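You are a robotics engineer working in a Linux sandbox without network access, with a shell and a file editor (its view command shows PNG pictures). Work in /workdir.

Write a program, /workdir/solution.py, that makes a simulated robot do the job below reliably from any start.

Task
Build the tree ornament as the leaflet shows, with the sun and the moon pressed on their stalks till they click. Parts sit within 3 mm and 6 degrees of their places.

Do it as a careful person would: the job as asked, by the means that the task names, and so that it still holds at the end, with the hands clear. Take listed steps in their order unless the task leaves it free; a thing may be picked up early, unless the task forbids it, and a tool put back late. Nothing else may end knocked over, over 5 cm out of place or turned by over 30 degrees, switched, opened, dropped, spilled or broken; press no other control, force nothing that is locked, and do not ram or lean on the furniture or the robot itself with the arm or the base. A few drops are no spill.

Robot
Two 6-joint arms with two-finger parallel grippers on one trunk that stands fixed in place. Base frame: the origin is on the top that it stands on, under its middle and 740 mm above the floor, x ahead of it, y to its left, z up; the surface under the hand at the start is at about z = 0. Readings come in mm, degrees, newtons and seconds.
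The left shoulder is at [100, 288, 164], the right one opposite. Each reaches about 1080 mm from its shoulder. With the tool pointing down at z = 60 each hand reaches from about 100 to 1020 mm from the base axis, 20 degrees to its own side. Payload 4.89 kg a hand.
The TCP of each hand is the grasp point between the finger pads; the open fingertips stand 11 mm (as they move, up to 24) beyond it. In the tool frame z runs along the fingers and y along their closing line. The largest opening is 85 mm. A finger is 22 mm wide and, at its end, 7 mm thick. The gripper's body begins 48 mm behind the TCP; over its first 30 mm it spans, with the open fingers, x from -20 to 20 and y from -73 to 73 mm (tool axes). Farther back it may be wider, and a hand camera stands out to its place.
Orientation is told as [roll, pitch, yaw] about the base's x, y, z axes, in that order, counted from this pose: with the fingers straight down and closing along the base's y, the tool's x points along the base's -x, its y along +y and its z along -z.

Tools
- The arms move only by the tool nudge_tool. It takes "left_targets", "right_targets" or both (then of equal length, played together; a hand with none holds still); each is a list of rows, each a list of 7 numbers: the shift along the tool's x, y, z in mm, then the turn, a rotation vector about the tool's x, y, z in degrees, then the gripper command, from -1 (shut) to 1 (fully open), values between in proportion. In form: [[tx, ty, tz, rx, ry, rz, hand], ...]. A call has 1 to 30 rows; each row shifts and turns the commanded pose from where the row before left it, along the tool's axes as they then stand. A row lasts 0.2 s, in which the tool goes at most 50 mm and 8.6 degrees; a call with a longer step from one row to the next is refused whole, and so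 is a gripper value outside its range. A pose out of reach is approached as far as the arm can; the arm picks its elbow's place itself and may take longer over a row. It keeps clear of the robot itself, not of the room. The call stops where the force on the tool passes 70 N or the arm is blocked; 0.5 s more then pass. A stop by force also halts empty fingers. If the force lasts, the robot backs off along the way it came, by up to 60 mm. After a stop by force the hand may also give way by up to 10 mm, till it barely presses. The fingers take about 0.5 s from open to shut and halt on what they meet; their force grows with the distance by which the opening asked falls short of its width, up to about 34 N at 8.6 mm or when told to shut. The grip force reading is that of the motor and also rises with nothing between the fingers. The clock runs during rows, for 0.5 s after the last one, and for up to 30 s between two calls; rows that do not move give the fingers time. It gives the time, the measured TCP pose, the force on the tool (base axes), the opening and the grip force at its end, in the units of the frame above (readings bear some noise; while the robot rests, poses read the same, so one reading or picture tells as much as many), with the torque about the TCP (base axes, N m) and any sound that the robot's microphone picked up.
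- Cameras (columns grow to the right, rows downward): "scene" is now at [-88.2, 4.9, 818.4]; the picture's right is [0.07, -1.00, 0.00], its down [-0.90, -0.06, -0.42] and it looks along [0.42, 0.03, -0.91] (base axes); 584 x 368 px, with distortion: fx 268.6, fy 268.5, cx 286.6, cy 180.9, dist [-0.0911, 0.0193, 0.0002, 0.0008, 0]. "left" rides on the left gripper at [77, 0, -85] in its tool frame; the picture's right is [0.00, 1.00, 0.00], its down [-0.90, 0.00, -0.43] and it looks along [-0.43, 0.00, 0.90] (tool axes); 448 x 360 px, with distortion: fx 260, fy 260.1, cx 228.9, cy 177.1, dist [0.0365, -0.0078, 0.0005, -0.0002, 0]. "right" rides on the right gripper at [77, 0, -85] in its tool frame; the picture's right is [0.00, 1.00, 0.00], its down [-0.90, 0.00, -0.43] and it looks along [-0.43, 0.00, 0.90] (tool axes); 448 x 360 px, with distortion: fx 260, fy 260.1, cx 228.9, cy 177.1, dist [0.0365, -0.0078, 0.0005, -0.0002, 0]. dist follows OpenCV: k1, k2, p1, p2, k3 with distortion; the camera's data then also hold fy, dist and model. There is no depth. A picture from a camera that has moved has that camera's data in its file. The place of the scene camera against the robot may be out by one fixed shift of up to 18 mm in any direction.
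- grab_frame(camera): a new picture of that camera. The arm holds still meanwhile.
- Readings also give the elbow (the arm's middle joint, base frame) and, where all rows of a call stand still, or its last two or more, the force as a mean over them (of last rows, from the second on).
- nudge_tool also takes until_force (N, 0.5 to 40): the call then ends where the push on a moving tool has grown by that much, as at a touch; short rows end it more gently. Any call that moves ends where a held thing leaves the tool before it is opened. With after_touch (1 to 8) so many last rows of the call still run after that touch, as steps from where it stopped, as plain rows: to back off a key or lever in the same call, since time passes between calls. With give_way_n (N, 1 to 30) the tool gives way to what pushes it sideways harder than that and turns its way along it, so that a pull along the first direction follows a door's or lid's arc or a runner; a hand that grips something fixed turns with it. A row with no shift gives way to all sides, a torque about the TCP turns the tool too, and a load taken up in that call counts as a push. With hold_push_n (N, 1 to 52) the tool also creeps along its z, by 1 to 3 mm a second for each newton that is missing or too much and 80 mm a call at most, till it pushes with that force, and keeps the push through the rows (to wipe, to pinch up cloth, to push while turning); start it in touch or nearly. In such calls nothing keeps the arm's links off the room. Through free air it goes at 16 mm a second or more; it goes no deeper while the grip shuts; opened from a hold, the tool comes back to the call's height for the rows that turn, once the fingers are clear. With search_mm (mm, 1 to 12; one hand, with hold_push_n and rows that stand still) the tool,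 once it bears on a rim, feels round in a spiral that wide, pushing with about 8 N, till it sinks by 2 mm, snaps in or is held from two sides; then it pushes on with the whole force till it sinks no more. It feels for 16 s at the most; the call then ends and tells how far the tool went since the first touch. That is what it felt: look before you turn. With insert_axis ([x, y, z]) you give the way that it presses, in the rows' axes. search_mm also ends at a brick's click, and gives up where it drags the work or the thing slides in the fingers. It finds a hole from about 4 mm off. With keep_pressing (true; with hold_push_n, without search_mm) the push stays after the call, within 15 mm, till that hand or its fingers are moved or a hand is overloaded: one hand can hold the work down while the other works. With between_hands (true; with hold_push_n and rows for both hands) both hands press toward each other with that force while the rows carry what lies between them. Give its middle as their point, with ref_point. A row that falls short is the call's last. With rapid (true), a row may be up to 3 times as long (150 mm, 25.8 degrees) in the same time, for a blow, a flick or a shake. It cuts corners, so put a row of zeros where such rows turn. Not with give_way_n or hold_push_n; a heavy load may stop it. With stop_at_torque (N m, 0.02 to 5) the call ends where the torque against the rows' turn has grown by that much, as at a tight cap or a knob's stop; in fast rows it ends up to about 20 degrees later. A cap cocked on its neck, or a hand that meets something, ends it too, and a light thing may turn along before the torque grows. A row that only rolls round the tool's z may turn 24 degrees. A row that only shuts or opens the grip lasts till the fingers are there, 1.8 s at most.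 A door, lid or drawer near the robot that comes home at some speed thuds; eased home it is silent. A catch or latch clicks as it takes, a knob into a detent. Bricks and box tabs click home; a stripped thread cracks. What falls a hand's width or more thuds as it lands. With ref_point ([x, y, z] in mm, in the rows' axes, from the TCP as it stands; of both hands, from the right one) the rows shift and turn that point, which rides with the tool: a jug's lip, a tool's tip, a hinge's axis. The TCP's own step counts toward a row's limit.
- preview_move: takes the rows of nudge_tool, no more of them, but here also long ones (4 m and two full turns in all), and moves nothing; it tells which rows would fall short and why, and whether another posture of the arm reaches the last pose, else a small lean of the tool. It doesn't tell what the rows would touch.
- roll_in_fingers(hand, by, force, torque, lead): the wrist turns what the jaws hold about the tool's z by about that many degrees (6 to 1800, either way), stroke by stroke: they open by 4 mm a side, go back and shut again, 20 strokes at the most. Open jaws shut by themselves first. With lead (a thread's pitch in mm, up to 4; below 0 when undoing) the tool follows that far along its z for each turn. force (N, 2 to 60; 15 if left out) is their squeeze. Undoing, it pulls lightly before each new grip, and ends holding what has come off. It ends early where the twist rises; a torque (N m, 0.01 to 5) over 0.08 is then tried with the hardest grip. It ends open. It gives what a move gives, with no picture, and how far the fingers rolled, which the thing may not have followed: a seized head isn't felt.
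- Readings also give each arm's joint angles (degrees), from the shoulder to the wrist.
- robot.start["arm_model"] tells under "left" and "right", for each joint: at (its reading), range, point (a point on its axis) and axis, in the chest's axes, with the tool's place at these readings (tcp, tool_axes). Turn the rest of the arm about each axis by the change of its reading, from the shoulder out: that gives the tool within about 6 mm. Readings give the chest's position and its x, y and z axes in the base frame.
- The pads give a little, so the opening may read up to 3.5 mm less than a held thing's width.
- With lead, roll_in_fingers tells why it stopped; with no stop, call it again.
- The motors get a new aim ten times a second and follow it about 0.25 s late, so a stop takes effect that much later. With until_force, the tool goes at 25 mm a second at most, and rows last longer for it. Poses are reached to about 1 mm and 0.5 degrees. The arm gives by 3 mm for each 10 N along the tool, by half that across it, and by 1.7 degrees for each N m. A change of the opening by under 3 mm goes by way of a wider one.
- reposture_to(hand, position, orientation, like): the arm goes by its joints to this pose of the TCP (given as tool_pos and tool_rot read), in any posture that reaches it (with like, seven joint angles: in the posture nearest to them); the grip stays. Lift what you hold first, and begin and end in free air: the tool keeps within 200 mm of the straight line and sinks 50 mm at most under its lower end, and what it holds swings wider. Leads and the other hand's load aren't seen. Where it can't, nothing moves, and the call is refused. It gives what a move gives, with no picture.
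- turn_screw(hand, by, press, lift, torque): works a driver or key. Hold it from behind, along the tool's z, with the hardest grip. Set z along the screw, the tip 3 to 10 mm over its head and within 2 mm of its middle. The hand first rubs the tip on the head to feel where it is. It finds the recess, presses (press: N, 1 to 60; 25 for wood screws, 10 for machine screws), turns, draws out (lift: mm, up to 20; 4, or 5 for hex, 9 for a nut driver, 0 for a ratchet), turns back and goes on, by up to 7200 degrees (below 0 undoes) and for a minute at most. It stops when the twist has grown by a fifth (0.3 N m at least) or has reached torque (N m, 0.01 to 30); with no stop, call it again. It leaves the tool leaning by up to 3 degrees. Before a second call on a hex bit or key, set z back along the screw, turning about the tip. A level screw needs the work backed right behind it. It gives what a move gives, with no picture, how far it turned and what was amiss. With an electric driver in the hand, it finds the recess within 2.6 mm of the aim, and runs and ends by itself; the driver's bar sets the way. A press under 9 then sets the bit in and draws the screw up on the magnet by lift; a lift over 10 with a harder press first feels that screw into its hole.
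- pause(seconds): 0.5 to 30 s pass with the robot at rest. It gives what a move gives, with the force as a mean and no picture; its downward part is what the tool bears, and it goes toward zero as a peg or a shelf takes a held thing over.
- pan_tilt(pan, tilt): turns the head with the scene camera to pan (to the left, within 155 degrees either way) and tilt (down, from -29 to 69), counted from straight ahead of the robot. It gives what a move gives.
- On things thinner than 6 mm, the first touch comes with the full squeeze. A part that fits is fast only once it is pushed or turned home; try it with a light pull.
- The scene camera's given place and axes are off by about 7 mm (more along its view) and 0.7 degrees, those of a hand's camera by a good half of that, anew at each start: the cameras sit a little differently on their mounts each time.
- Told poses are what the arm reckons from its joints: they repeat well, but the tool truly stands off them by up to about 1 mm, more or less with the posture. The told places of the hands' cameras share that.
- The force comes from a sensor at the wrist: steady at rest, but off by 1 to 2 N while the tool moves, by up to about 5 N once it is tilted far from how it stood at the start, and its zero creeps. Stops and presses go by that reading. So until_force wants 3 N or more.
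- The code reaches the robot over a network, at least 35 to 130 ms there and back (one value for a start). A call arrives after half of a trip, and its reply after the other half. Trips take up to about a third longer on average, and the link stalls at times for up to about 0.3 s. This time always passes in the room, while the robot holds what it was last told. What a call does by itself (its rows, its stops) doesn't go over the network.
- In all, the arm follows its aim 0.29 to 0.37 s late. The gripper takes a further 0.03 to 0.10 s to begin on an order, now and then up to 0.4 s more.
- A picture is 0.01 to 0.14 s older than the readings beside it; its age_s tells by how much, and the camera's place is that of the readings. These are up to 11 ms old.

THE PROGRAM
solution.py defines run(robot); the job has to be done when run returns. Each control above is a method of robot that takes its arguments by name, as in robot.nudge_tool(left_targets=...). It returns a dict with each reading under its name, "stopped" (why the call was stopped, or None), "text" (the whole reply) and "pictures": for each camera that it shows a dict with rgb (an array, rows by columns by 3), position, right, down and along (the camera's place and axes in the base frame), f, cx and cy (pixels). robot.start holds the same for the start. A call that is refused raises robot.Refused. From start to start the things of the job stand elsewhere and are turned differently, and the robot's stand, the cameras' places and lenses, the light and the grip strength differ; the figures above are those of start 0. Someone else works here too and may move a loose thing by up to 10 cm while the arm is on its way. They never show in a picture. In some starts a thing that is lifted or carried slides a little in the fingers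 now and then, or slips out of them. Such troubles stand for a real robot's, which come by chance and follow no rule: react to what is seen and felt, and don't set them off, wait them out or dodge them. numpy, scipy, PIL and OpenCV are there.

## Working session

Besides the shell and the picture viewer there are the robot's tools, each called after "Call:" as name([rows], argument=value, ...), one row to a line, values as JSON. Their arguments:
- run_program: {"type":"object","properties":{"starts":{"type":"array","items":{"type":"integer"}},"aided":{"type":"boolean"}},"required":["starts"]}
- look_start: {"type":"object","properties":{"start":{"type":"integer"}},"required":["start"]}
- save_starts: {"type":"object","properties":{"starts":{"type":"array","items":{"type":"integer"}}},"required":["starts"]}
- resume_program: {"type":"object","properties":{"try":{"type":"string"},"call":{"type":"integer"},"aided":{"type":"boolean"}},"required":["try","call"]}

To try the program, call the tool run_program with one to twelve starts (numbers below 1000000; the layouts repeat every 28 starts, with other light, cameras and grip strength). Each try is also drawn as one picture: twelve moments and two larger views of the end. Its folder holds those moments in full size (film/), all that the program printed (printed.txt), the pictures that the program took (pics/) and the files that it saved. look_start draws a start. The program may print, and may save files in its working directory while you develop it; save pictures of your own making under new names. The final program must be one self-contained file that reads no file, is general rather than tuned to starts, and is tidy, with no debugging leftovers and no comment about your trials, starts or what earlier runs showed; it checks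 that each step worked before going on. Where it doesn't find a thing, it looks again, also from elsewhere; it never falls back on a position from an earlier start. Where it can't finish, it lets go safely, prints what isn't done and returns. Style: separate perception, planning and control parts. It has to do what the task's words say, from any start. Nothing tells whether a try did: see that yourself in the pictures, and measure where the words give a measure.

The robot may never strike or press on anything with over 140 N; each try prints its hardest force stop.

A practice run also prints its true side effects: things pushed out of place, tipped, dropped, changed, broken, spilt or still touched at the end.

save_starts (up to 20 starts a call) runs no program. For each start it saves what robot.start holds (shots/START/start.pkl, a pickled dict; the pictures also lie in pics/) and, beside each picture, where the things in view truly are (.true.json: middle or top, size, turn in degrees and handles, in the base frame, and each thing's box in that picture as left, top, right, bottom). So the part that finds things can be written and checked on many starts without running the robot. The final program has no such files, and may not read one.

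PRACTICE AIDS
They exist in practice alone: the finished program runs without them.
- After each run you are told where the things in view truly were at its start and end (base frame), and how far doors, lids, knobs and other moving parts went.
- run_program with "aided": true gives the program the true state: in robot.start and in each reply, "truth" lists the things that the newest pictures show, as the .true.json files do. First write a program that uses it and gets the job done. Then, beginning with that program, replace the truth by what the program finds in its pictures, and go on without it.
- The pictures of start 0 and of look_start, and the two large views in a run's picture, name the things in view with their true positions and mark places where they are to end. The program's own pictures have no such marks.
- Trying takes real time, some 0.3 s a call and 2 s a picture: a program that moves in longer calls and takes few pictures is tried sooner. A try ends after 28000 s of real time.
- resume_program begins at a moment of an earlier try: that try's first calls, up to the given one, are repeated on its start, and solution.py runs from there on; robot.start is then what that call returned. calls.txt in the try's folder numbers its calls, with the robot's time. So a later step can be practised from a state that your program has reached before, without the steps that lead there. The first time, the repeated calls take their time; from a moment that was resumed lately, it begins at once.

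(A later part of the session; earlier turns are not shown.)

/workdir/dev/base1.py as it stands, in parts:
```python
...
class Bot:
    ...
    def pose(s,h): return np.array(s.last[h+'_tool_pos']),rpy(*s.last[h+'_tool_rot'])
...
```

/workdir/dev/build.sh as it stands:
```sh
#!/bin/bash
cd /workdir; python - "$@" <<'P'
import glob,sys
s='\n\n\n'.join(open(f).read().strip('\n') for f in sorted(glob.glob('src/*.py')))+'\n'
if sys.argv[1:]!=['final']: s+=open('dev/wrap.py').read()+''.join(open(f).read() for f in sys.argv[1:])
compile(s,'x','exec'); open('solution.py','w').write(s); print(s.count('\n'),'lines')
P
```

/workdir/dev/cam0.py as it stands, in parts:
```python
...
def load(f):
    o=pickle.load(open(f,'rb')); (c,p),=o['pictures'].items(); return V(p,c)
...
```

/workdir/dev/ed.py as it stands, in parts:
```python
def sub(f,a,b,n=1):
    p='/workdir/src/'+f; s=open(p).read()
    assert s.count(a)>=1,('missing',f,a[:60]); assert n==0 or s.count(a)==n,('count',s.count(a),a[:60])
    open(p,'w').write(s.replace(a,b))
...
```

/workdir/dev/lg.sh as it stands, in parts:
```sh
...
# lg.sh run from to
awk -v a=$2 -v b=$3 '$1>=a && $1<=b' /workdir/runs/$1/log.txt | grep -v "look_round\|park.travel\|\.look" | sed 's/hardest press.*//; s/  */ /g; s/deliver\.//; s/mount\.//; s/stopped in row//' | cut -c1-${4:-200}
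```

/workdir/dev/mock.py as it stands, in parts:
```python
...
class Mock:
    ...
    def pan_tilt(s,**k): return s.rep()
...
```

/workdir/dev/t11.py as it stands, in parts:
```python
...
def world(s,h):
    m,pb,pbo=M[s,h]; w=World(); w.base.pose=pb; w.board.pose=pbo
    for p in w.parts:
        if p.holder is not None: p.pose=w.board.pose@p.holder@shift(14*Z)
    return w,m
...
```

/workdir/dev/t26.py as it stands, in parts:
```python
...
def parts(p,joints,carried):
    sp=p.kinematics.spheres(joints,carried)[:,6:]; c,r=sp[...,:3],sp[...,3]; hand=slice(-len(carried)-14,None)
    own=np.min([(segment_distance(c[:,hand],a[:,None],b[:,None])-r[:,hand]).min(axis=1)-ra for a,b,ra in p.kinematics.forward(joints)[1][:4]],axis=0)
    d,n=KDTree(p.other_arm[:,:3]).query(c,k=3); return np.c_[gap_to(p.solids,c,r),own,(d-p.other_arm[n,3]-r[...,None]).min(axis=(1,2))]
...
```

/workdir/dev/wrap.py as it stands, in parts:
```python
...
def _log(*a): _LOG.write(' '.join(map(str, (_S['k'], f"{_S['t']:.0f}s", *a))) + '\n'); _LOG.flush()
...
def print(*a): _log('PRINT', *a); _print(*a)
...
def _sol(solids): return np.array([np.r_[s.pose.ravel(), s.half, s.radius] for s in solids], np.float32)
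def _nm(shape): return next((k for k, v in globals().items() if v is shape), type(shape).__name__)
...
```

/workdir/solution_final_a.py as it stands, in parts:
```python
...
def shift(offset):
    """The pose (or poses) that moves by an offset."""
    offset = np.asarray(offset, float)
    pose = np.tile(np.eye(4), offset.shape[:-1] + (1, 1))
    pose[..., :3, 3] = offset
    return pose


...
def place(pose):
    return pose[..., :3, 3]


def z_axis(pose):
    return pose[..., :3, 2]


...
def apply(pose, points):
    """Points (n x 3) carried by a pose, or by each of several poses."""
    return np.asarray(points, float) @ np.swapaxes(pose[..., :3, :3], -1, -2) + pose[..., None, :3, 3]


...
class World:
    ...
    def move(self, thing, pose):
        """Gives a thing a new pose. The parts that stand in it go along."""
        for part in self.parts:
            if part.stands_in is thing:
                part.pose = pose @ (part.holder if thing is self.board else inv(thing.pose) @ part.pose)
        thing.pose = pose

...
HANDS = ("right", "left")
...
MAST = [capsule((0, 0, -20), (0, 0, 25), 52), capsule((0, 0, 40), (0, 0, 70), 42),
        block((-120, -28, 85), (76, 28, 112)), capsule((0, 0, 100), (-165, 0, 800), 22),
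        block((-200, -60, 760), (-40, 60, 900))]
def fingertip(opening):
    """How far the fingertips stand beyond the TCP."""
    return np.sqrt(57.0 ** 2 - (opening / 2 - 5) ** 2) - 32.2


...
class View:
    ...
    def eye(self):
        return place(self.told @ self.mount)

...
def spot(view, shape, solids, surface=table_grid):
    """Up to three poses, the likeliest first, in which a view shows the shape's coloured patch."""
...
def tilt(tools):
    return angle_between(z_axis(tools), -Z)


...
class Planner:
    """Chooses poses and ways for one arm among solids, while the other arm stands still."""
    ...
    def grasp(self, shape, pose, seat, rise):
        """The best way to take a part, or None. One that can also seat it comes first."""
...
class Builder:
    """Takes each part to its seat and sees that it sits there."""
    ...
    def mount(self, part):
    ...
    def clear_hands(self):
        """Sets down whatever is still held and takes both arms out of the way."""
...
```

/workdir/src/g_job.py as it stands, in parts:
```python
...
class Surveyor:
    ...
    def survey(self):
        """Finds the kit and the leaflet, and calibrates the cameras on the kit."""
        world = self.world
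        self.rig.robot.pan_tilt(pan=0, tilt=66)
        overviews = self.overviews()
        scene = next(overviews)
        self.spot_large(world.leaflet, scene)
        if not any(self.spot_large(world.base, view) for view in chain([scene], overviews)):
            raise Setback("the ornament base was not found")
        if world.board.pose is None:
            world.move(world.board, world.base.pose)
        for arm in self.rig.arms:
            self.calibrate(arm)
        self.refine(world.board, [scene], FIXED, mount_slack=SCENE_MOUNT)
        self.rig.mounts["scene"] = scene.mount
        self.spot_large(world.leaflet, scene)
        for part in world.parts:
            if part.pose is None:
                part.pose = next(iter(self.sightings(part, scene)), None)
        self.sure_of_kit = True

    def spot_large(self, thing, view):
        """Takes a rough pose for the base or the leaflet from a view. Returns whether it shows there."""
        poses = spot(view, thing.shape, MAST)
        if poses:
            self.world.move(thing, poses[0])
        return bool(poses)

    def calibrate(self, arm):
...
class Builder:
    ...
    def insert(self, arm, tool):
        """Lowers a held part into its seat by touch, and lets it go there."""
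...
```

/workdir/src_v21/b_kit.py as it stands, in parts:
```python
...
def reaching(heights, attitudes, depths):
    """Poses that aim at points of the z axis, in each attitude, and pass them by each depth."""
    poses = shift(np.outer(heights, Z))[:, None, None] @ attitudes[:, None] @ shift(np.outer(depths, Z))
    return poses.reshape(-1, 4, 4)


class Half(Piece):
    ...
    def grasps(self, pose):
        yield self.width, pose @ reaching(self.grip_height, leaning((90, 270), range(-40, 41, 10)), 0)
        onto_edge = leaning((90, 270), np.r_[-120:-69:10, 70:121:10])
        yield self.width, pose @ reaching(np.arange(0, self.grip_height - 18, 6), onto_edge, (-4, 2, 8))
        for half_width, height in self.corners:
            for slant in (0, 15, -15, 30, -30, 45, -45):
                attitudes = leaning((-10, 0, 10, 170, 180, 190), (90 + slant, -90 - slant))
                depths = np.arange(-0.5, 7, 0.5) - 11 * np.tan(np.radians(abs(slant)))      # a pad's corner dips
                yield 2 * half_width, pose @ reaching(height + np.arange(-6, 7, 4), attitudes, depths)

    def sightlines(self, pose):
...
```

```bash
cd /workdir && cat dev/x_drop.py; cat dev/mocks.sh; sed -n 1,200p dev/mock.py | cut -c1-260
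```

```text
# ---- experiment: let parts go on purpose to practise the recovery ----
def _run(robot):
    b=Builder(robot); w=b.world; Builder.ATTEMPTS=7
    rng=np.random.default_rng(8+int(abs(robot.start['pictures']['scene']['f']*1e4+robot.start['pictures']['scene']['cx']*1e3)))
    todo={w.parts[i] for i in (rng.integers(0,2),rng.integers(2,4) if rng.random()<.4 else 4,rng.integers(4,7),rng.integers(7,10))}; plain=robot.nudge_tool
    def nudge(**k):
        h='left' if 'left_targets' in k else 'right'; arm=b.rig.arms[HANDS.index(h)]; rows=np.array(k[h+'_targets'])
        if arm.load in todo and len(k)==1 and len(rows)>4 and rng.random()<(.25 if len(rows)==6 else 1):
            todo.remove(arm.load); n=int(rng.integers(2,min(len(rows),22)+1)); op=2*(arm.load_width+6)/85-1
            rows=np.vstack([rows[:n+2],np.zeros((2,7))])[:n+2]; rows[n:,6]=op; _log('DROP',arm.load.name,n)
            plain(**{h+'_targets':rows.tolist()}); up=(Z@arm.pose[:3,:3]*15).tolist()
            return plain(**{h+'_targets':[[*up,0,0,0,op]]*2+[[0]*6+[-1]]*2})
        return plain(**k)
    robot.nudge_tool=nudge
    for part in w.parts:
        try: b.mount(part)
        except Setback as e:
            print('FAILED',e); b.clear_hands()
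            if part in w.parts[:2]: break
    b.clear_hands()
#!/bin/bash
# mocks.sh jitter drop starts...
export OMP_NUM_THREADS=1 OPENBLAS_NUM_THREADS=1
j=$1; d=$2; shift; shift; a=("$@"); h=$(( (${#a[@]}+1)/2 ))
python dev/mock.py $j $d ${a[@]:0:$h} > /tmp/a.txt & python dev/mock.py $j $d ${a[@]:$h} > /tmp/b.txt; wait; cat /tmp/a.txt /tmp/b.txt | sed 's/Not done.*//; s/Trying again: //g; s/the [a-z ]* slipped out of the fingers.//; s/Giving up.*/FAIL/; s/the [a-z]* has to be taken another way.//g; s/ [sl]s:[lr]12>12//' | cut -c1-300
# kinematic mock: planning feasibility with perfect perception
exec(open('/workdir/dev/lib.py').read())
import traceback,warnings; warnings.simplefilter('ignore')
class Mock:
    class Refused(Exception): pass
    def __init__(s,n,jitter=0):
        s.start=pickle.load(open(f'/workdir/shots/{n}/start.pkl','rb')); T=truth(n); s.w=w=World(); s.t=0; s.pics=0; s.ev=[]; s.rng=rng=np.random.default_rng(n+100*jitter)
        w.board.pose=w.base.pose=shift(T['B']); L=T['ornament leaflet']; w.leaflet.pose=shift((*L['centre'][:2],0))@turn(Z,L['yaw']+90)@shift(-92*X); w.move(w.board,w.board.pose)
        for p in w.parts:
            if p.pose is None:
                t=T['orange sun ball' if p.name=='sun' else 'white moon ball']; c=np.array(t['centre'],float); tl=t['tilt']; c[2]-=(tl<20)
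                while jitter:
                    c=np.array(t['centre'])+np.r_[rng.uniform(-80,80,2),0]; tl=rng.choice([0,90,130,170]); c[2]=w.ground(c)+(p.shape.radius if tl else p.shape.flat)
                    if gap_to(w.solids()+MAST,c[None]+6*Z,p.shape.radius)>1 and min(norm((c-k.shoulder)[:2]) for k in KIN.values())>120: break
                p.pose=shift(c)@turn(Z,rng.uniform(0,360))@turn(Y,tl if tl>20 else 0)
        s.T={h:Arm(s,h).pose for h in HANDS}; s.op={h:85. for h in HANDS}; s.held={}
    def rep(s,stopped=None,text=''):
        o=dict(stopped=stopped,text=text,time=s.t)
        for h in HANDS:
            o[h+'_tool_pos']=place(s.T[h]).copy(); o[h+'_tool_rot']=Rotation.from_matrix((s.T[h]@POINTING_DOWN)[:3,:3]).as_euler('xyz',degrees=True); o[h+'_opening']=s.op[h]; o[h+'_ft_force']=[0,0,0]
        return o
    def pan_tilt(s,**k): return s.rep()
    def pause(s,seconds): s.t+=seconds; return s.rep()
    def nudge_tool(s,**k):
        h='left' if 'left_targets' in k else 'right'; s.t+=.6; rows=k[h+'_targets']; assert 0<len(rows)<=30
        for r in np.array(rows):
            assert norm(r[:3])<=50 and norm(r[3:6])<=8.6 and abs(r[6])<=1,r
            s.t+=max(.2,norm(r[:3])/25 if 'until_force' in k else 0); s.T[h]=s.T[h]@shift(r[:3])@turn(r[3:6]); op=(r[6]+1)*42.5
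            if op<1 and h not in s.held and s.op[h]>1:
                was=s.op[h]; s.op[h]=0
                gp=lambda p:gap_to(p.solids(),apply(s.T[h],[(x,0,fingertip(was-8)-3) for x in (-10,0,10)]),0)
                for p in sorted(s.w.parts,key=gp):
                    if gp(p)<4:
                        g=inv(s.T[h])@p.pose; s.held[h]=p,g; s.op[h]=was-8; s.ev.append(f'{p.name[0]}{p.name.split()[-1][0] if " " not in p.name else p.name.split()[1][0]}:{h[0]}{tilt(s.T[h]):.0f}'+(f'w{was-8:.0f}' if abs(was-8-p.shape.width)>1 else '')); brea
            elif op>=1:
                s.op[h]=op
                if h in s.held:
                    p,g=s.held.pop(h); s.ev[-1]+=f'>{tilt(s.T[h]):.0f}'
                    if isinstance(p.shape,Ball) and p.pose[2,2]>.86: p.pose=shift(place(p.pose))
            if h in s.held:
                p,g=s.held[h]; p.pose=s.T[h]@g; d=place(p.pose-s.w.base.pose@p.seat)
                if p.name in getattr(s,'drop',()) and s.rng.random()<.07:
                    s.drop=(); s.held.pop(h); s.op[h]=0; c0=place(p.pose).copy(); sc=10
                    while True:
                        sc+=1; c=c0+s.rng.normal(size=3)*sc; c[2]=s.w.ground(c); p.pose=shift(c)@turn(Z,s.rng.uniform(0,360))@p.shape.lying; P=apply(p.pose,p.shape.spheres[:,:3])
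                        if gap_to(s.w.solids(p)+MAST,P,0)>2.5 and np.ptp(s.w.ground(P))<2: break
                    s.ev.append(f'DROP{(c-place(s.w.board.pose)).round()}'); return s.rep('left')
                if k.get('until_force')==4:
                    P=apply(p.pose,p.shape.spheres[:,:3]); lo=(P[:,2]-(p.shape.radius-1 if isinstance(p.shape,Ball) else 0)-s.w.ground(P)).min()
                    if lo<0: s.T[h]=raised(s.T[h],-lo); p.pose=s.T[h]@g; return s.rep('force')
                if 'until_force' in k and norm(d[:2])<2 and d[2]<0:
                    s.T[h]=raised(s.T[h],-d[2]); p.pose=s.T[h]@g; return s.rep('force','snap' if isinstance(p.shape,Ball) else '')
        return s.rep()
class FV:
    def __init__(s,eye): s.eye=eye; s.mount=np.eye(4)
    def visible_outline(s,*a): return [np.zeros(40)]
def _view(self,c): R.pics+=1; return FV(np.array([-88,0,818.]) if c=='scene' else apply(R.T[c],[CAMERA_PLACE])[0])
Rig.view=_view
def same(shape): return [t for t in (R.w.board,R.w.base,R.w.leaflet,*R.w.parts) if t.shape is shape or type(t.shape) is type(shape) and not isinstance(shape,Piece)]
def fit_outline(views,shape,pose,slack,solids,mount_slack=None):
    t=min(same(shape),key=lambda t:norm(place(t.pose-pose))); d=norm(place(t.pose-pose))
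    return (shift(place(t.pose))@attitude(pose) if isinstance(shape,Ball) else t.pose.copy()),float(d<15)
def spot(view,shape,solids,surface=None,yaws=None): return [shift(place(t.pose)) if isinstance(shape,Ball) else t.pose for t in same(shape) if not isinstance(shape,(Half,Stalk)) or t.pose[2,2]<.5]
def locate(views,shape,centre,solids,known): return [t.pose for t in same(shape) if t.pose[2,2]<.5]
def find_socket(views,ball,centre,solids):
    d=-z_axis(same(ball)[0].pose)
    if any(p.shape is ball and abs(g[1,2])>.75 for p,g in R.held.values()): return None
    if R.held: R.ev[-1]+='I'
    return d if any(unit(v.eye-centre)@d>.45 for v in views) else None
if __name__=='__main__':
    jit=int(sys.argv[1]); drop=sys.argv[2]
    for n in map(int,sys.argv[3:]):
        R=Mock(n,jit); t0=time.time()
        if drop!='-': R.drop=(R.w.parts[int(R.rng.integers(10)) if drop=='r' else int(drop)].name,)
        out=[]; import builtins
        print=lambda *a: out.append(' '.join(map(str,a))+('@'+'.'.join(f.name for f in traceback.extract_tb(sys.exc_info()[2])[2:]) if 'there is no' in a[0] else ''))
        try: run(R)
        except Exception: out.append(' '.join(traceback.format_exc().split())[-220:])
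        print=builtins.print
        print(n,f'sim {R.t:.0f} cpu {time.time()-t0:.0f} pics {R.pics}',*[e for e in R.ev if not e.endswith(('l0>0','r0>0'))],*dict.fromkeys(o for o in out if 'is built' not in o),flush=True)
```

```bash
cd /workdir && cat > dev/x_res.py <<'P'
# ---- experiment: go on with a partly built ornament ----
def _run(robot):
    b=Builder(robot); w=b.world; Builder.ATTEMPTS=4; N=8
    w.base.pose=np.eye(4)
    for p in w.parts[:N]: p.pose=p.seat; p.stands_in=w.base; p.clicked=isinstance(p.shape,Ball)
    w.move(w.base,shift((235,20,0))); w.move(w.board,shift((235,20,0)))
    _g=Planner.grasp
    def g(self,shape,pose,seat,rise):
        r=_g(self,shape,pose,seat,rise)
        if r: _log('GRASP',r.width,r.crosswise,'tool in part',place(inv(pose)@r.tool),'z',z_axis(inv(pose)@r.tool)*10,'y',(inv(pose)@r.tool)[:3,1]*10,'tilt',tilt(r.tool)); _REC.append(('grasp',pose,r.tool,r.width,_sol(self.solids),self.joints,self.other_arm))
        return r
    Planner.grasp=g
    for part in w.parts[N:]:
        try: b.mount(part)
        except Setback as e:
            print('FAILED',e); b.clear_hands(); break
    b.clear_hands()
P
dev/build.sh dev/x_res.py
```

```text
1741 lines
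```

Call:
resume_program(try="023_start110", call=274, aided=true)

```text
start 110: the program ran to its end; ended at 809 s after 145 calls; force stops 0; side effects: none; picture: runs/025_start110/film.png
truly, at the start (base frame, mm): tall wooden tree half middle [335.0, 230.0, 66.0], turned -90.0 degrees; green resin tree half middle [335.0, -190.0, 72.0], turned -90.0 degrees; short wooden tree half middle [145.0, 230.0, 53.0], turned -90.0 degrees; teal resin tree half middle [145.0, -190.0, 54.0], turned -90.0 degrees; tall wooden tree half middle [240.0, 230.0, 66.0], turned -90.0 degrees; green resin tree half middle [240.0, -190.0, 72.0], turned -90.0 degrees; long walnut stalk middle [195.0, -275.0, 86.0], turned -90.0 degrees; orange sun ball middle [93.0, -141.0, 31.0], turned 65.0 degrees; white moon ball middle [62.0, 197.0, 13.0], turned -91.0 degrees; ornament leaflet middle [502.0, 18.0, 133.0], turned -88.0 degrees; red t-shirt middle [518.0, 427.0, 31.0], its own corners (two of the hem, then the upper outer ends) [[595.0, 434.0, 1.0], [523.0, 424.0, 1.0], [467.0, 528.0, 1.0], [572.0, 352.0, 1.0]], the middle of its top edge [433.0, 451.0, 5.0], 20% lying open; blue ornament base middle [237.0, 20.0, 28.0], turned -90.0 degrees; ornament parts board middle [235.0, 20.0, 15.0], turned -90.0 degrees
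truly, at the end (base frame, mm): tall wooden tree half middle [217.0, 115.0, 77.0], turned -90.0 degrees; green resin tree half middle [340.0, -190.0, 72.0], turned -90.0 degrees; short wooden tree half middle [209.0, 20.0, 64.0], turned -90.0 degrees; teal resin tree half middle [209.0, 21.0, 80.0], turned 180.0 degrees; tall wooden tree half middle [217.0, -75.0, 77.0], turned -90.0 degrees; green resin tree half middle [287.0, -190.0, 54.0], turned -90.0 degrees; long walnut stalk middle [277.0, 68.0, 97.0], turned -30.0 degrees; short walnut stalk middle [277.0, -28.0, 77.0], turned -146.0 degrees; orange sun ball middle [277.0, 68.0, 178.0], turned 64.0 degrees; white moon ball middle [277.0, -28.0, 133.0], turned -94.0 degrees; red t-shirt middle [518.0, 427.0, 31.0], its own corners (two of the hem, then the upper outer ends) [[595.0, 434.0, 1.0], [523.0, 424.0, 1.0], [467.0, 528.0, 1.0], [572.0, 352.0, 1.0]], the middle of its top edge [433.0, 451.0, 5.0], 20% lying open
Trying again: the ornament base is not where it was expected.
Trying again: the ornament base is not where it was expected.
Trying again: the fingers met something on their way to the left resin half.
Trying again: the fingers met something on their way to the left resin half.
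FAILED the left resin half could not be seated
```

```bash
cd /workdir && grep -v "look_round\|park.travel\|\.look" runs/025_start110/log.txt | sed 's/hardest press.*//; s/  */ /g' | cut -c1-220 | tail -62
```

```text
38 602s SPOT Base 12 [235. 20. 0.]
41 610s SPOT Base 13 [235. 25. 0.]
50 622s FIT Base [13, 14, 15, 16] agree 0.73 moved [-1.2 -5. -0.3] [ 0. -0.1 -3.1] mount [0.6 1.5 4.7] [-0.2 0.1 0.1]
50 622s PRINT Trying again: the ornament base is not where it was expected.
56 632s FIT GREEN_RESIN [17, 18] agree 0.24 moved [ 0.8 -0.1 -0.1] [ 5.1 0.9 -0.5]
56 632s FIT GREEN_RESIN [17, 18] agree 0.30 moved [ 2. 1.7 -3.2] [8. 0.8 3.9]
59 636s SPOT Leaflet 19 [412. 15. 0.]
59 636s SPOT Base 19 [235. 20. 0.]
62 643s SPOT Base 20 [235. 25. 0.]
71 655s FIT Base [20, 21, 22, 23] agree 0.69 moved [-10.7 -3.9 2. ] [ 0.2 0.2 -2.4] mount [ 7.6 -0.6 0.7] [-0.1 0.5 -0.4]
71 655s PRINT Trying again: the ornament base is not where it was expected.
77 665s FIT GREEN_RESIN [24, 25] agree 0.21 moved [ 1.2 0.5 -0.4] [-1. -1.1 0.1]
77 665s FIT GREEN_RESIN [24, 25] agree 0.34 moved [ 0.9 0.1 -5.2] [-10.2 6. 4.1]
80 670s SPOT Leaflet 26 [412. 15. 0.]
80 670s SPOT Base 26 [235. 20. 0.]
83 678s SPOT Base 27 [235. 25. 0.]
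92 690s FIT Base [27, 28, 29, 30] agree 0.91 moved [ 0.5 -4.6 -0.4] [ 0. -0.1 -3.2] mount [-0.3 2.4 5.5] [-0.2 -0. 0.2]
92 690s SEEN ornament base [237.4 20.4 27.6] tilt 0.1 ERR [ 0.4 0.4 -0.4] ttilt 0
92 690s FIT Board [27, 28, 29, 30] agree 1.00 moved [-0.6 -1. -0.7] [ 0. 0. -0.]
92 690s FIT Board [27, 28, 29, 30] agree 1.00 moved [-0.2 -0.2 -0.3] [-0. 0.1 0. ]
92 690s FIT Board [27, 28, 29, 30] agree 1.00 moved [-0.7 -1. -0.7] [ 0. 0. -0.]
92 690s FIT Board [27, 28, 29, 30] agree 1.00 moved [-0.2 -0.3 -0.3] [-0. 0.1 0. ]
92 690s SEEN parts board [235.2 20.2 14.3] tilt 0.0 ERR [ 0.2 0.2 -0.7] ttilt 0
96 700s SPOT Base 31 [236. 20. 0.]
105 713s FIT Base [31, 32, 33, 34] agree 0.96 moved [-0.3 1.2 -0. ] [ 0. -0.1 -0.2] mount [-0.6 -3.9 -1.3] [-0.2 -0.2 -0.1]
105 713s SEEN ornament base [237.9 21.1 28. ] tilt 0.1 ERR [ 0.9 1.1 -0. ] ttilt 0
105 713s FIT Board [31, 32, 33, 34] agree 0.99 moved [0.5 0.9 0.7] [ 0. -0. 0.1]
105 713s FIT Board [31, 32, 33, 34] agree 0.99 moved [-0.2 -0.1 0.1] [-0. 0. -0.]
105 713s FIT Board [31, 32, 33, 34] agree 0.99 moved [0.5 0.9 0.7] [ 0. -0.1 0.1]
105 713s FIT Board [31, 32, 33, 34] agree 0.99 moved [-0.2 -0.1 0.1] [-0. 0. -0.]
105 713s SEEN parts board [235.7 21. 15. ] tilt 0.1 ERR [0.7 1. 0. ] ttilt 0
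105 713s FIT Board [26] agree 1.00 moved [0. 0. 0.] [ 0. -0. -0.] mount [-2.7 1.2 10.3] [ 0.2 0.1 -0. ]
105 713s SEEN parts board [235.7 21. 15. ] tilt 0.1 ERR [0.7 1. 0. ] ttilt 0
105 713s SPOT Leaflet 26 [412. 15. 0.]
112 731s FIT GREEN_RESIN [35, 36] agree 0.22 moved [ 0.5 -0.7 -0.3] [ 4.7 1.6 -0.8]
112 731s FIT GREEN_RESIN [35, 36] agree 0.21 moved [-0.6 1.2 -3.4] [8. 0.5 0.4]
124 750s FIT GREEN_RESIN [37, 38, 39, 40] agree 0.29 moved [13.4 -0.8 -3.5] [1.9 2.7 2.2]
124 750s FIT GREEN_RESIN [37, 38, 39, 40] agree 0.82 moved [ 2.5 -0.3 -3.8] [ 1. -2. 0.9]
124 750s FIT GREEN_RESIN [37, 38, 39, 40] agree 0.33 moved [-0.9 2.4 5.8] [ 4.2 -1.8 -1.1]
124 750s FIT GREEN_RESIN [37, 38, 39, 40] agree 0.29 moved [-1. 8.6 -0. ] [6.8 5.4 6.7]
124 750s FIT GREEN_RESIN [37, 38, 39, 40] agree 0.28 moved [-0.5 -0.8 1.5] [ 1.7 -3.7 -7.7]
124 750s FIT GREEN_RESIN [37, 38, 39, 40] agree 0.30 moved [ 0.2 4.9 -2.5] [-2.7 0.9 1.4]
130 775s FIT GREEN_RESIN [41, 42] agree 0.85 moved [0.4 0.1 0.4] [ 0.7 -0. 0.3]
130 775s FIT GREEN_RESIN [41, 42] agree 0.84 moved [0.4 0.1 0.4] [0.8 0. 0.3]
130 775s SEEN left resin half [ 287.3 -190.2 53.7] tilt 60.4 ERR [ 0.3 -0.2 -0.3] ttilt 60
130 775s GRASP 24 True tool in part [26.2 0. 19.1] z [-8.7 0. -5. ] y [ -0. -10. 0.] tilt 0.8533949198781811
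131 779s r pick.take.travel [ 241.2 -191.7 115.2] F [ 0.1 -0.2 0.7] op 31.5 0.1 
132 781s r pick.take.line [ 240.9 -190.8 69.4] F [0.3 0. 0.2] op 31.5 0.1 
133 783s r pick.take.line [ 240.8 -189.9 60.9] F [-0.2 -0.5 1.8] op 31.9 0.6 stopped in row 3 TOUCH
134 784s r take.draw_back.line [ 240.4 -190.9 104.2] F [ 0.1 -0.3 0.2] op 31.5 0.0 
134 784s PRINT Trying again: the fingers met something on their way to the left resin half.
140 793s FIT GREEN_RESIN [43, 44] agree 0.78 moved [-0.2 0. 0.5] [-1.1 0.3 -0.5]
140 793s FIT GREEN_RESIN [43, 44] agree 0.78 moved [-0.2 0. 0.5] [-1.1 0.3 -0.5]
140 793s SEEN left resin half [ 287.2 -190. 54. ] tilt 60.7 ERR [ 0.2 -0. -0. ] ttilt 61
140 793s GRASP 24 True tool in part [25.7 0. 18.9] z [-8.7 0. -5. ] y [-0. 10. 0.] tilt 0.8100837455078832
141 797s r pick.take.travel [ 240.5 -189.8 116.1] F [ 0.1 -0.8 0.3] op 31.9 0.2 
142 800s r pick.take.line [ 241.2 -189.4 69.2] F [ 0. -0.3 0.3] op 31.5 0.1 
143 801s r pick.take.line [ 241.6 -189.2 61.1] F [-0.7 -0.4 1.2] op 31.5 0.1 stopped in row 3 TOUCH
144 803s r take.draw_back.line [ 240.9 -189.6 104.1] F [-0.2 -0.2 0.2] op 31.9 0.0 
144 803s PRINT Trying again: the fingers met something on their way to the left resin half.
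144 803s PRINT FAILED the left resin half could not be seated
145 809s CPU 60
```

```bash
cd /workdir && for f in $(grep -l "slipped out" runs/*/printed.txt); do d=$(dirname $f); if [ -f $d/log.txt ] && ! grep -q DROP $d/log.txt; then echo "== $d: $(tail -1 $f | cut -c1-60)"; n=$(grep -n "slipped out" $d/log.txt | head -1 | cut -d: -f1); sed -n "$((n-3)),$((n-2))p" $d/log.txt | sed 's/  */ /g' | cut -c1-150; awk -v n=$n 'NR>n && /SEEN/' $d/log.txt | grep -v "base\|board" | head -1 | cut -c1-120; fi; done; ls runs | wc -l
```

```text
== runs/015_start45: Not done: right resin half.
284 512s r pick.take.line [ 335.3 -190.1 131.5] F [-0.1 -0.4 -0.3] op 14.4 0.0 
285 513s r pick.take.shut_on [ 335.2 -190.1 131.5] F [ 0.1 -0.4 0.3] op 6.0 31.8 
== runs/022_start104: The ornament is built.
277 555s r pick.take.shut_on [ 240.2 -189.7 131.6] F [-0.1 0. 0.7] op 6.0 30.0 
278 557s r take.draw_back.line [ 240.2 -189.8 174.4] F [0. 0.6 0.2] op 0.0 24.9 left resin half [ 240.2 -190.3 114.1] tilt 0.5 
298 604s SEEN left resin half [ 240.1 -189.4   71.4] tilt 0.4
== runs/024_start110: The ornament is built.
245 456s r pick.take.shut_on [ 146. -189.5 105.8] F [-0.3 0. 0.4] op 6.1 34.5 
246 458s r take.draw_back.line [ 146.1 -190. 148.6] F [ 0.1 -0.4 0.2] op 0.0 28.2 teal resin half [ 146. -189.8 97.3] tilt 0.2 ERR [ 1. 0.2 43.3] ttil
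265 500s SEEN teal resin half [ 145.7 -189.9   54.9] tilt 0.3 ERR [0.7 0.1 0.9] ttilt 0
125
```

```bash
cd /workdir && cp -r src src_v23 && python - <<'P'
import sys; sys.path.insert(0,'/workdir/dev')
from ed import *
sub('b_kit.py','''                yield 2 * half_width, pose @ reaching(height + np.arange(-6, 7, 4), attitudes, depths)
''','''                tips = pose @ reaching(height + np.arange(-6, 7, 4), attitudes, depths)
                yield 2 * half_width, tips[self._pass_branches(pose, tips, half_width)]

    def _pass_branches(self, pose, tips, half_width):
        """Which fingertip poses are reached from above without meeting a branch wider than the grasp."""
        wider = self.patch[np.abs(self.patch[:, 1]) > half_width + 2]
        corners = apply(pose, np.vstack([wider + side * self.width / 2 * X for side in (-1, 1)]))
        local = apply(inv(tips), np.vstack([corners - height * Z for height in (0, 4, 8, 12)]))
        return ~np.any((np.abs(local[..., 0]) < 13.5) & (local[..., 2] < 1), axis=1)
''')
sub('g_job.py','''        world = self.world
        self.rig.robot.pan_tilt(pan=0, tilt=66)
''','''        world, self.sure_of_kit = self.world, False
        self.rig.robot.pan_tilt(pan=0, tilt=66)
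''')
sub('g_job.py','''        poses = spot(view, thing.shape, MAST)
        if poses:
            self.world.move(thing, poses[0])
''','''        poses = spot(view, thing.shape, MAST)
        partly_hidden = any(part.stands_in is thing for part in self.world.parts)
        if poses and not (partly_hidden and norm(place(poses[0] - thing.pose)) < 10):
            self.world.move(thing, poses[0])
''')
P
cat > dev/x_tip.py <<'P'
# ---- experiment: tip halves over from the top of their holders, to practise the recovery ----
def _run(robot):
    b=Builder(robot); w=b.world; Builder.ATTEMPTS=7
    rng=np.random.default_rng(8+int(abs(robot.start['pictures']['scene']['f']*1e4+robot.start['pictures']['scene']['cx']*1e3)))
    todo=set(w.parts[7:]); plain=robot.nudge_tool
    _g=Planner.grasp
    def g(self,shape,pose,seat,rise):
        r=_g(self,shape,pose,seat,rise); _REC.append(('grasp',_S['k'],_nm(shape),self.kinematics.side,pose,seat,rise,_sol(self.solids),self.joints,self.other_arm,r and r.tool))
        if r and r.crosswise: _log('GRASP',r.width,'tip',apply(inv(pose)@r.tool,[fingertip(r.width)*Z])[0],'z',z_axis(inv(pose)@r.tool),'tilt',round(tilt(r.tool)))
        return r
    Planner.grasp=g
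    def nudge(**k):
        h='left' if 'left_targets' in k else 'right'; arm=b.rig.arms[HANDS.index(h)]; rows=np.array(k[h+'_targets'])
        if arm.load in todo and len(k)==1 and len(rows)==6:
            todo.remove(arm.load); op=2*16/85-1; R=arm.pose[:3,:3]; way=rng.choice([-1,1]); _log('DROP',arm.load.name,way)
            row=lambda v,g,rz=0:[*(np.array(v,float)@R),0,0,rz,g]
            return plain(**{h+'_targets':[row((0,0,10),-1)]*2+[row((0,0,2),-1),row((way*rng.uniform(4,7),rng.uniform(-3,3),0),-1,rng.uniform(-8,8)),row((0,0,0),-1),row((0,0,0),op),row((0,0,0),op),row((0,0,0),op)]+[row((way*8,0,2),op)]*2+[row((0,0,9),op)]*3+[row((-way*10,0,0),-1)]*2})
        return plain(**k)
    robot.nudge_tool=nudge
    for part in w.parts:
        try: b.mount(part)
        except Setback as e:
            print('FAILED',e); b.clear_hands()
            if part in w.parts[:2]: break
    b.clear_hands()
P
cat dev/lib.py | head -30; cat dev/sum.py; dev/build.sh dev/x_tip.py && dev/mocks.sh 0 8 0 1 2 3
```

```text
import glob,pickle,json,time,os,sys
for _f in sorted(glob.glob('/workdir/src/*.py')): exec(compile(open(_f).read(),_f,'exec'))
np.set_printoptions(precision=2,suppress=True,linewidth=200)
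def truth(s):
    T={}
    for c in ('scene','left','right'):
        for t in json.load(open(f'/workdir/shots/{s}/pics/000_{c}.true.json'))['things']: T[t['name']]=t
    for n,o in (('blue ornament base',(2,0)),('teal resin tree half',(-90,-210)),('short wooden tree half',(-90,210))):
        if n in T: T['B']=np.array([T[n]['centre'][0]-o[0],T[n]['centre'][1]-o[1],0.])
    if s==8: T['orange sun ball']=dict(centre=[192,319,17],tilt=0,yaw=0)
    if s==12: T['orange sun ball']=dict(centre=[189,299,31],tilt=0,yaw=0)
    return T
S0=pickle.load(open('/workdir/shots/0/start.pkl','rb'))
KIN={h:Kinematics(h,S0) for h in HANDS}
def rspheres(o): return np.vstack([KIN[h].spheres(np.delete(o[h+'_joint angles'],2),gripper_spheres(o[h+'_opening']))[0] for h in HANDS])
def pview(f,cam=None,mount=np.eye(4)):
    o=pickle.load(open(f,'rb')); p=o['pictures'][cam] if cam else list(o['pictures'].values())[0]
    if 'right_joint angles' in o: sp=rspheres(o)
    else:
        v=View(p,mount,np.zeros((0,4))); C=shift(CAMERA_PLACE); C[:3,:3]=np.c_[[0,1,0],[-.903,0,-.43],[-.43,0,.903]]
        sp=gripper_spheres(85); sp[:,:3]=apply(v.told@inv(C),sp[:,:3])
    v=View(p,mount,sp); v.o=o; v.rgb=p['rgb']; return v
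def yaw(p): return np.degrees(np.arctan2(p[1,0],p[0,0]))
def draw(v,items,sc=2,crop=None):
    im=cv2.resize(np.ascontiguousarray(v.rgb[...,::-1]),None,fx=sc,fy=sc,interpolation=cv2.INTER_CUBIC)
    for P,col in items:
        for u in v.project(P): cv2.circle(im,tuple(np.int32(((u+.5)*sc-.5)*16)),16,col,-1,cv2.LINE_AA,4)
    if crop:
        c=(v.project(items[0][0]).mean(0)+.5)*sc; im=cv2.getRectSubPix(im,(crop,crop),tuple(np.round(c)))
    return im
import sys,glob,re,numpy as np
np.set_printoptions(precision=1,suppress=True)
num=lambda s:np.array([float(x) for x in s.split()])
for d in sorted(sum((glob.glob(f'/workdir/runs/{a}*') for a in sys.argv[1:]),[]),key=lambda d:(d.split('_')[0],int(d.split('start')[-1].split('_')[0]))):
    L=open(d+'/log.txt').read().split('\n'); out=[]; last=None; fmax=0; amin=1; emax=0
    for l in L:
        k=l.split(' ')[0]
        m=re.search(r' F \[(.*?)\] op',l)
        if m:
            fmax=max(fmax,np.linalg.norm(num(m[1]))); e=re.search(r'op \S+ \S+ (.*?) \[.*ERR \[(.*?)\] ttilt (\d+)',l)
            if e:
                v=num(e[2])
                if np.linalg.norm(v)-(last[1] if last and last[0]==e[1] else 0)>2.5 and np.linalg.norm(v)<60: out.append(f'{k}:slide({e[1]} {v} {l.split()[3].split(".",1)[-1]})')
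                if np.linalg.norm(v)<60: last=e[1],np.linalg.norm(v)
            if 'feel_for' in l: out.append(f'{k}:search')
            for w in ('leant','blocked','passed its limit','thud','out of reach','left the'):
                if w in l: out.append(f'{k}:{w.upper()}')
        if 'PRINT' in l and 'is built' not in l: out.append(k+':'+l.split('PRINT ')[1].replace('Trying again: the ','')[:70].replace('slipped out of the fingers.','SLIP').replace('Trying again: ',''))
        m=re.search(r'FIT (\S+) .* agree (\S+)',l)
        if m and .5<=float(m[2])<.56 and m[1]!='Board': out.append(f'{k}:fit({m[1]} {m[2]})')
        m=re.search(r'SEEN (.*?) \[.*ERR \[(.*?)\]',l)
        if m and (np.linalg.norm(num(m[2])[:2])>2 or abs(num(m[2])[2])>3): out.append(f'{k}:err({m[1]} {num(m[2])})')
        if 'Error' in l: out.append(l)
    print(d.split('/')[-1],' '.join(L[-2].split()),'OK' if any('is built' in l for l in L) else 'FAIL',f'F{fmax:.0f}',*out[:22])
1758 lines
0 sim 583 cpu 27 pics 88 ss:l3>3 lr:r0 DROP[  -0. -269.   14.] lr:r15w24 lr:l0>75>0 the fingers did not shut on the left resin half.
1 sim 507 cpu 26 pics 75 lr:r0 DROP[  51. -340.    0.] lr:r0w24 lr:l0>90>0 
2 sim 564 cpu 27 pics 82 ss:l3>60 ss:l17I>17 lr:r0 DROP[  21. -280.   14.] lr:r0w24 lr:l0>90>0  
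3 sim 657 cpu 50 pics 83 mm:r5>5 lr:r0 DROP[52. 21. 40.]  the fingers did not shut on the left resin half. FAIL
```

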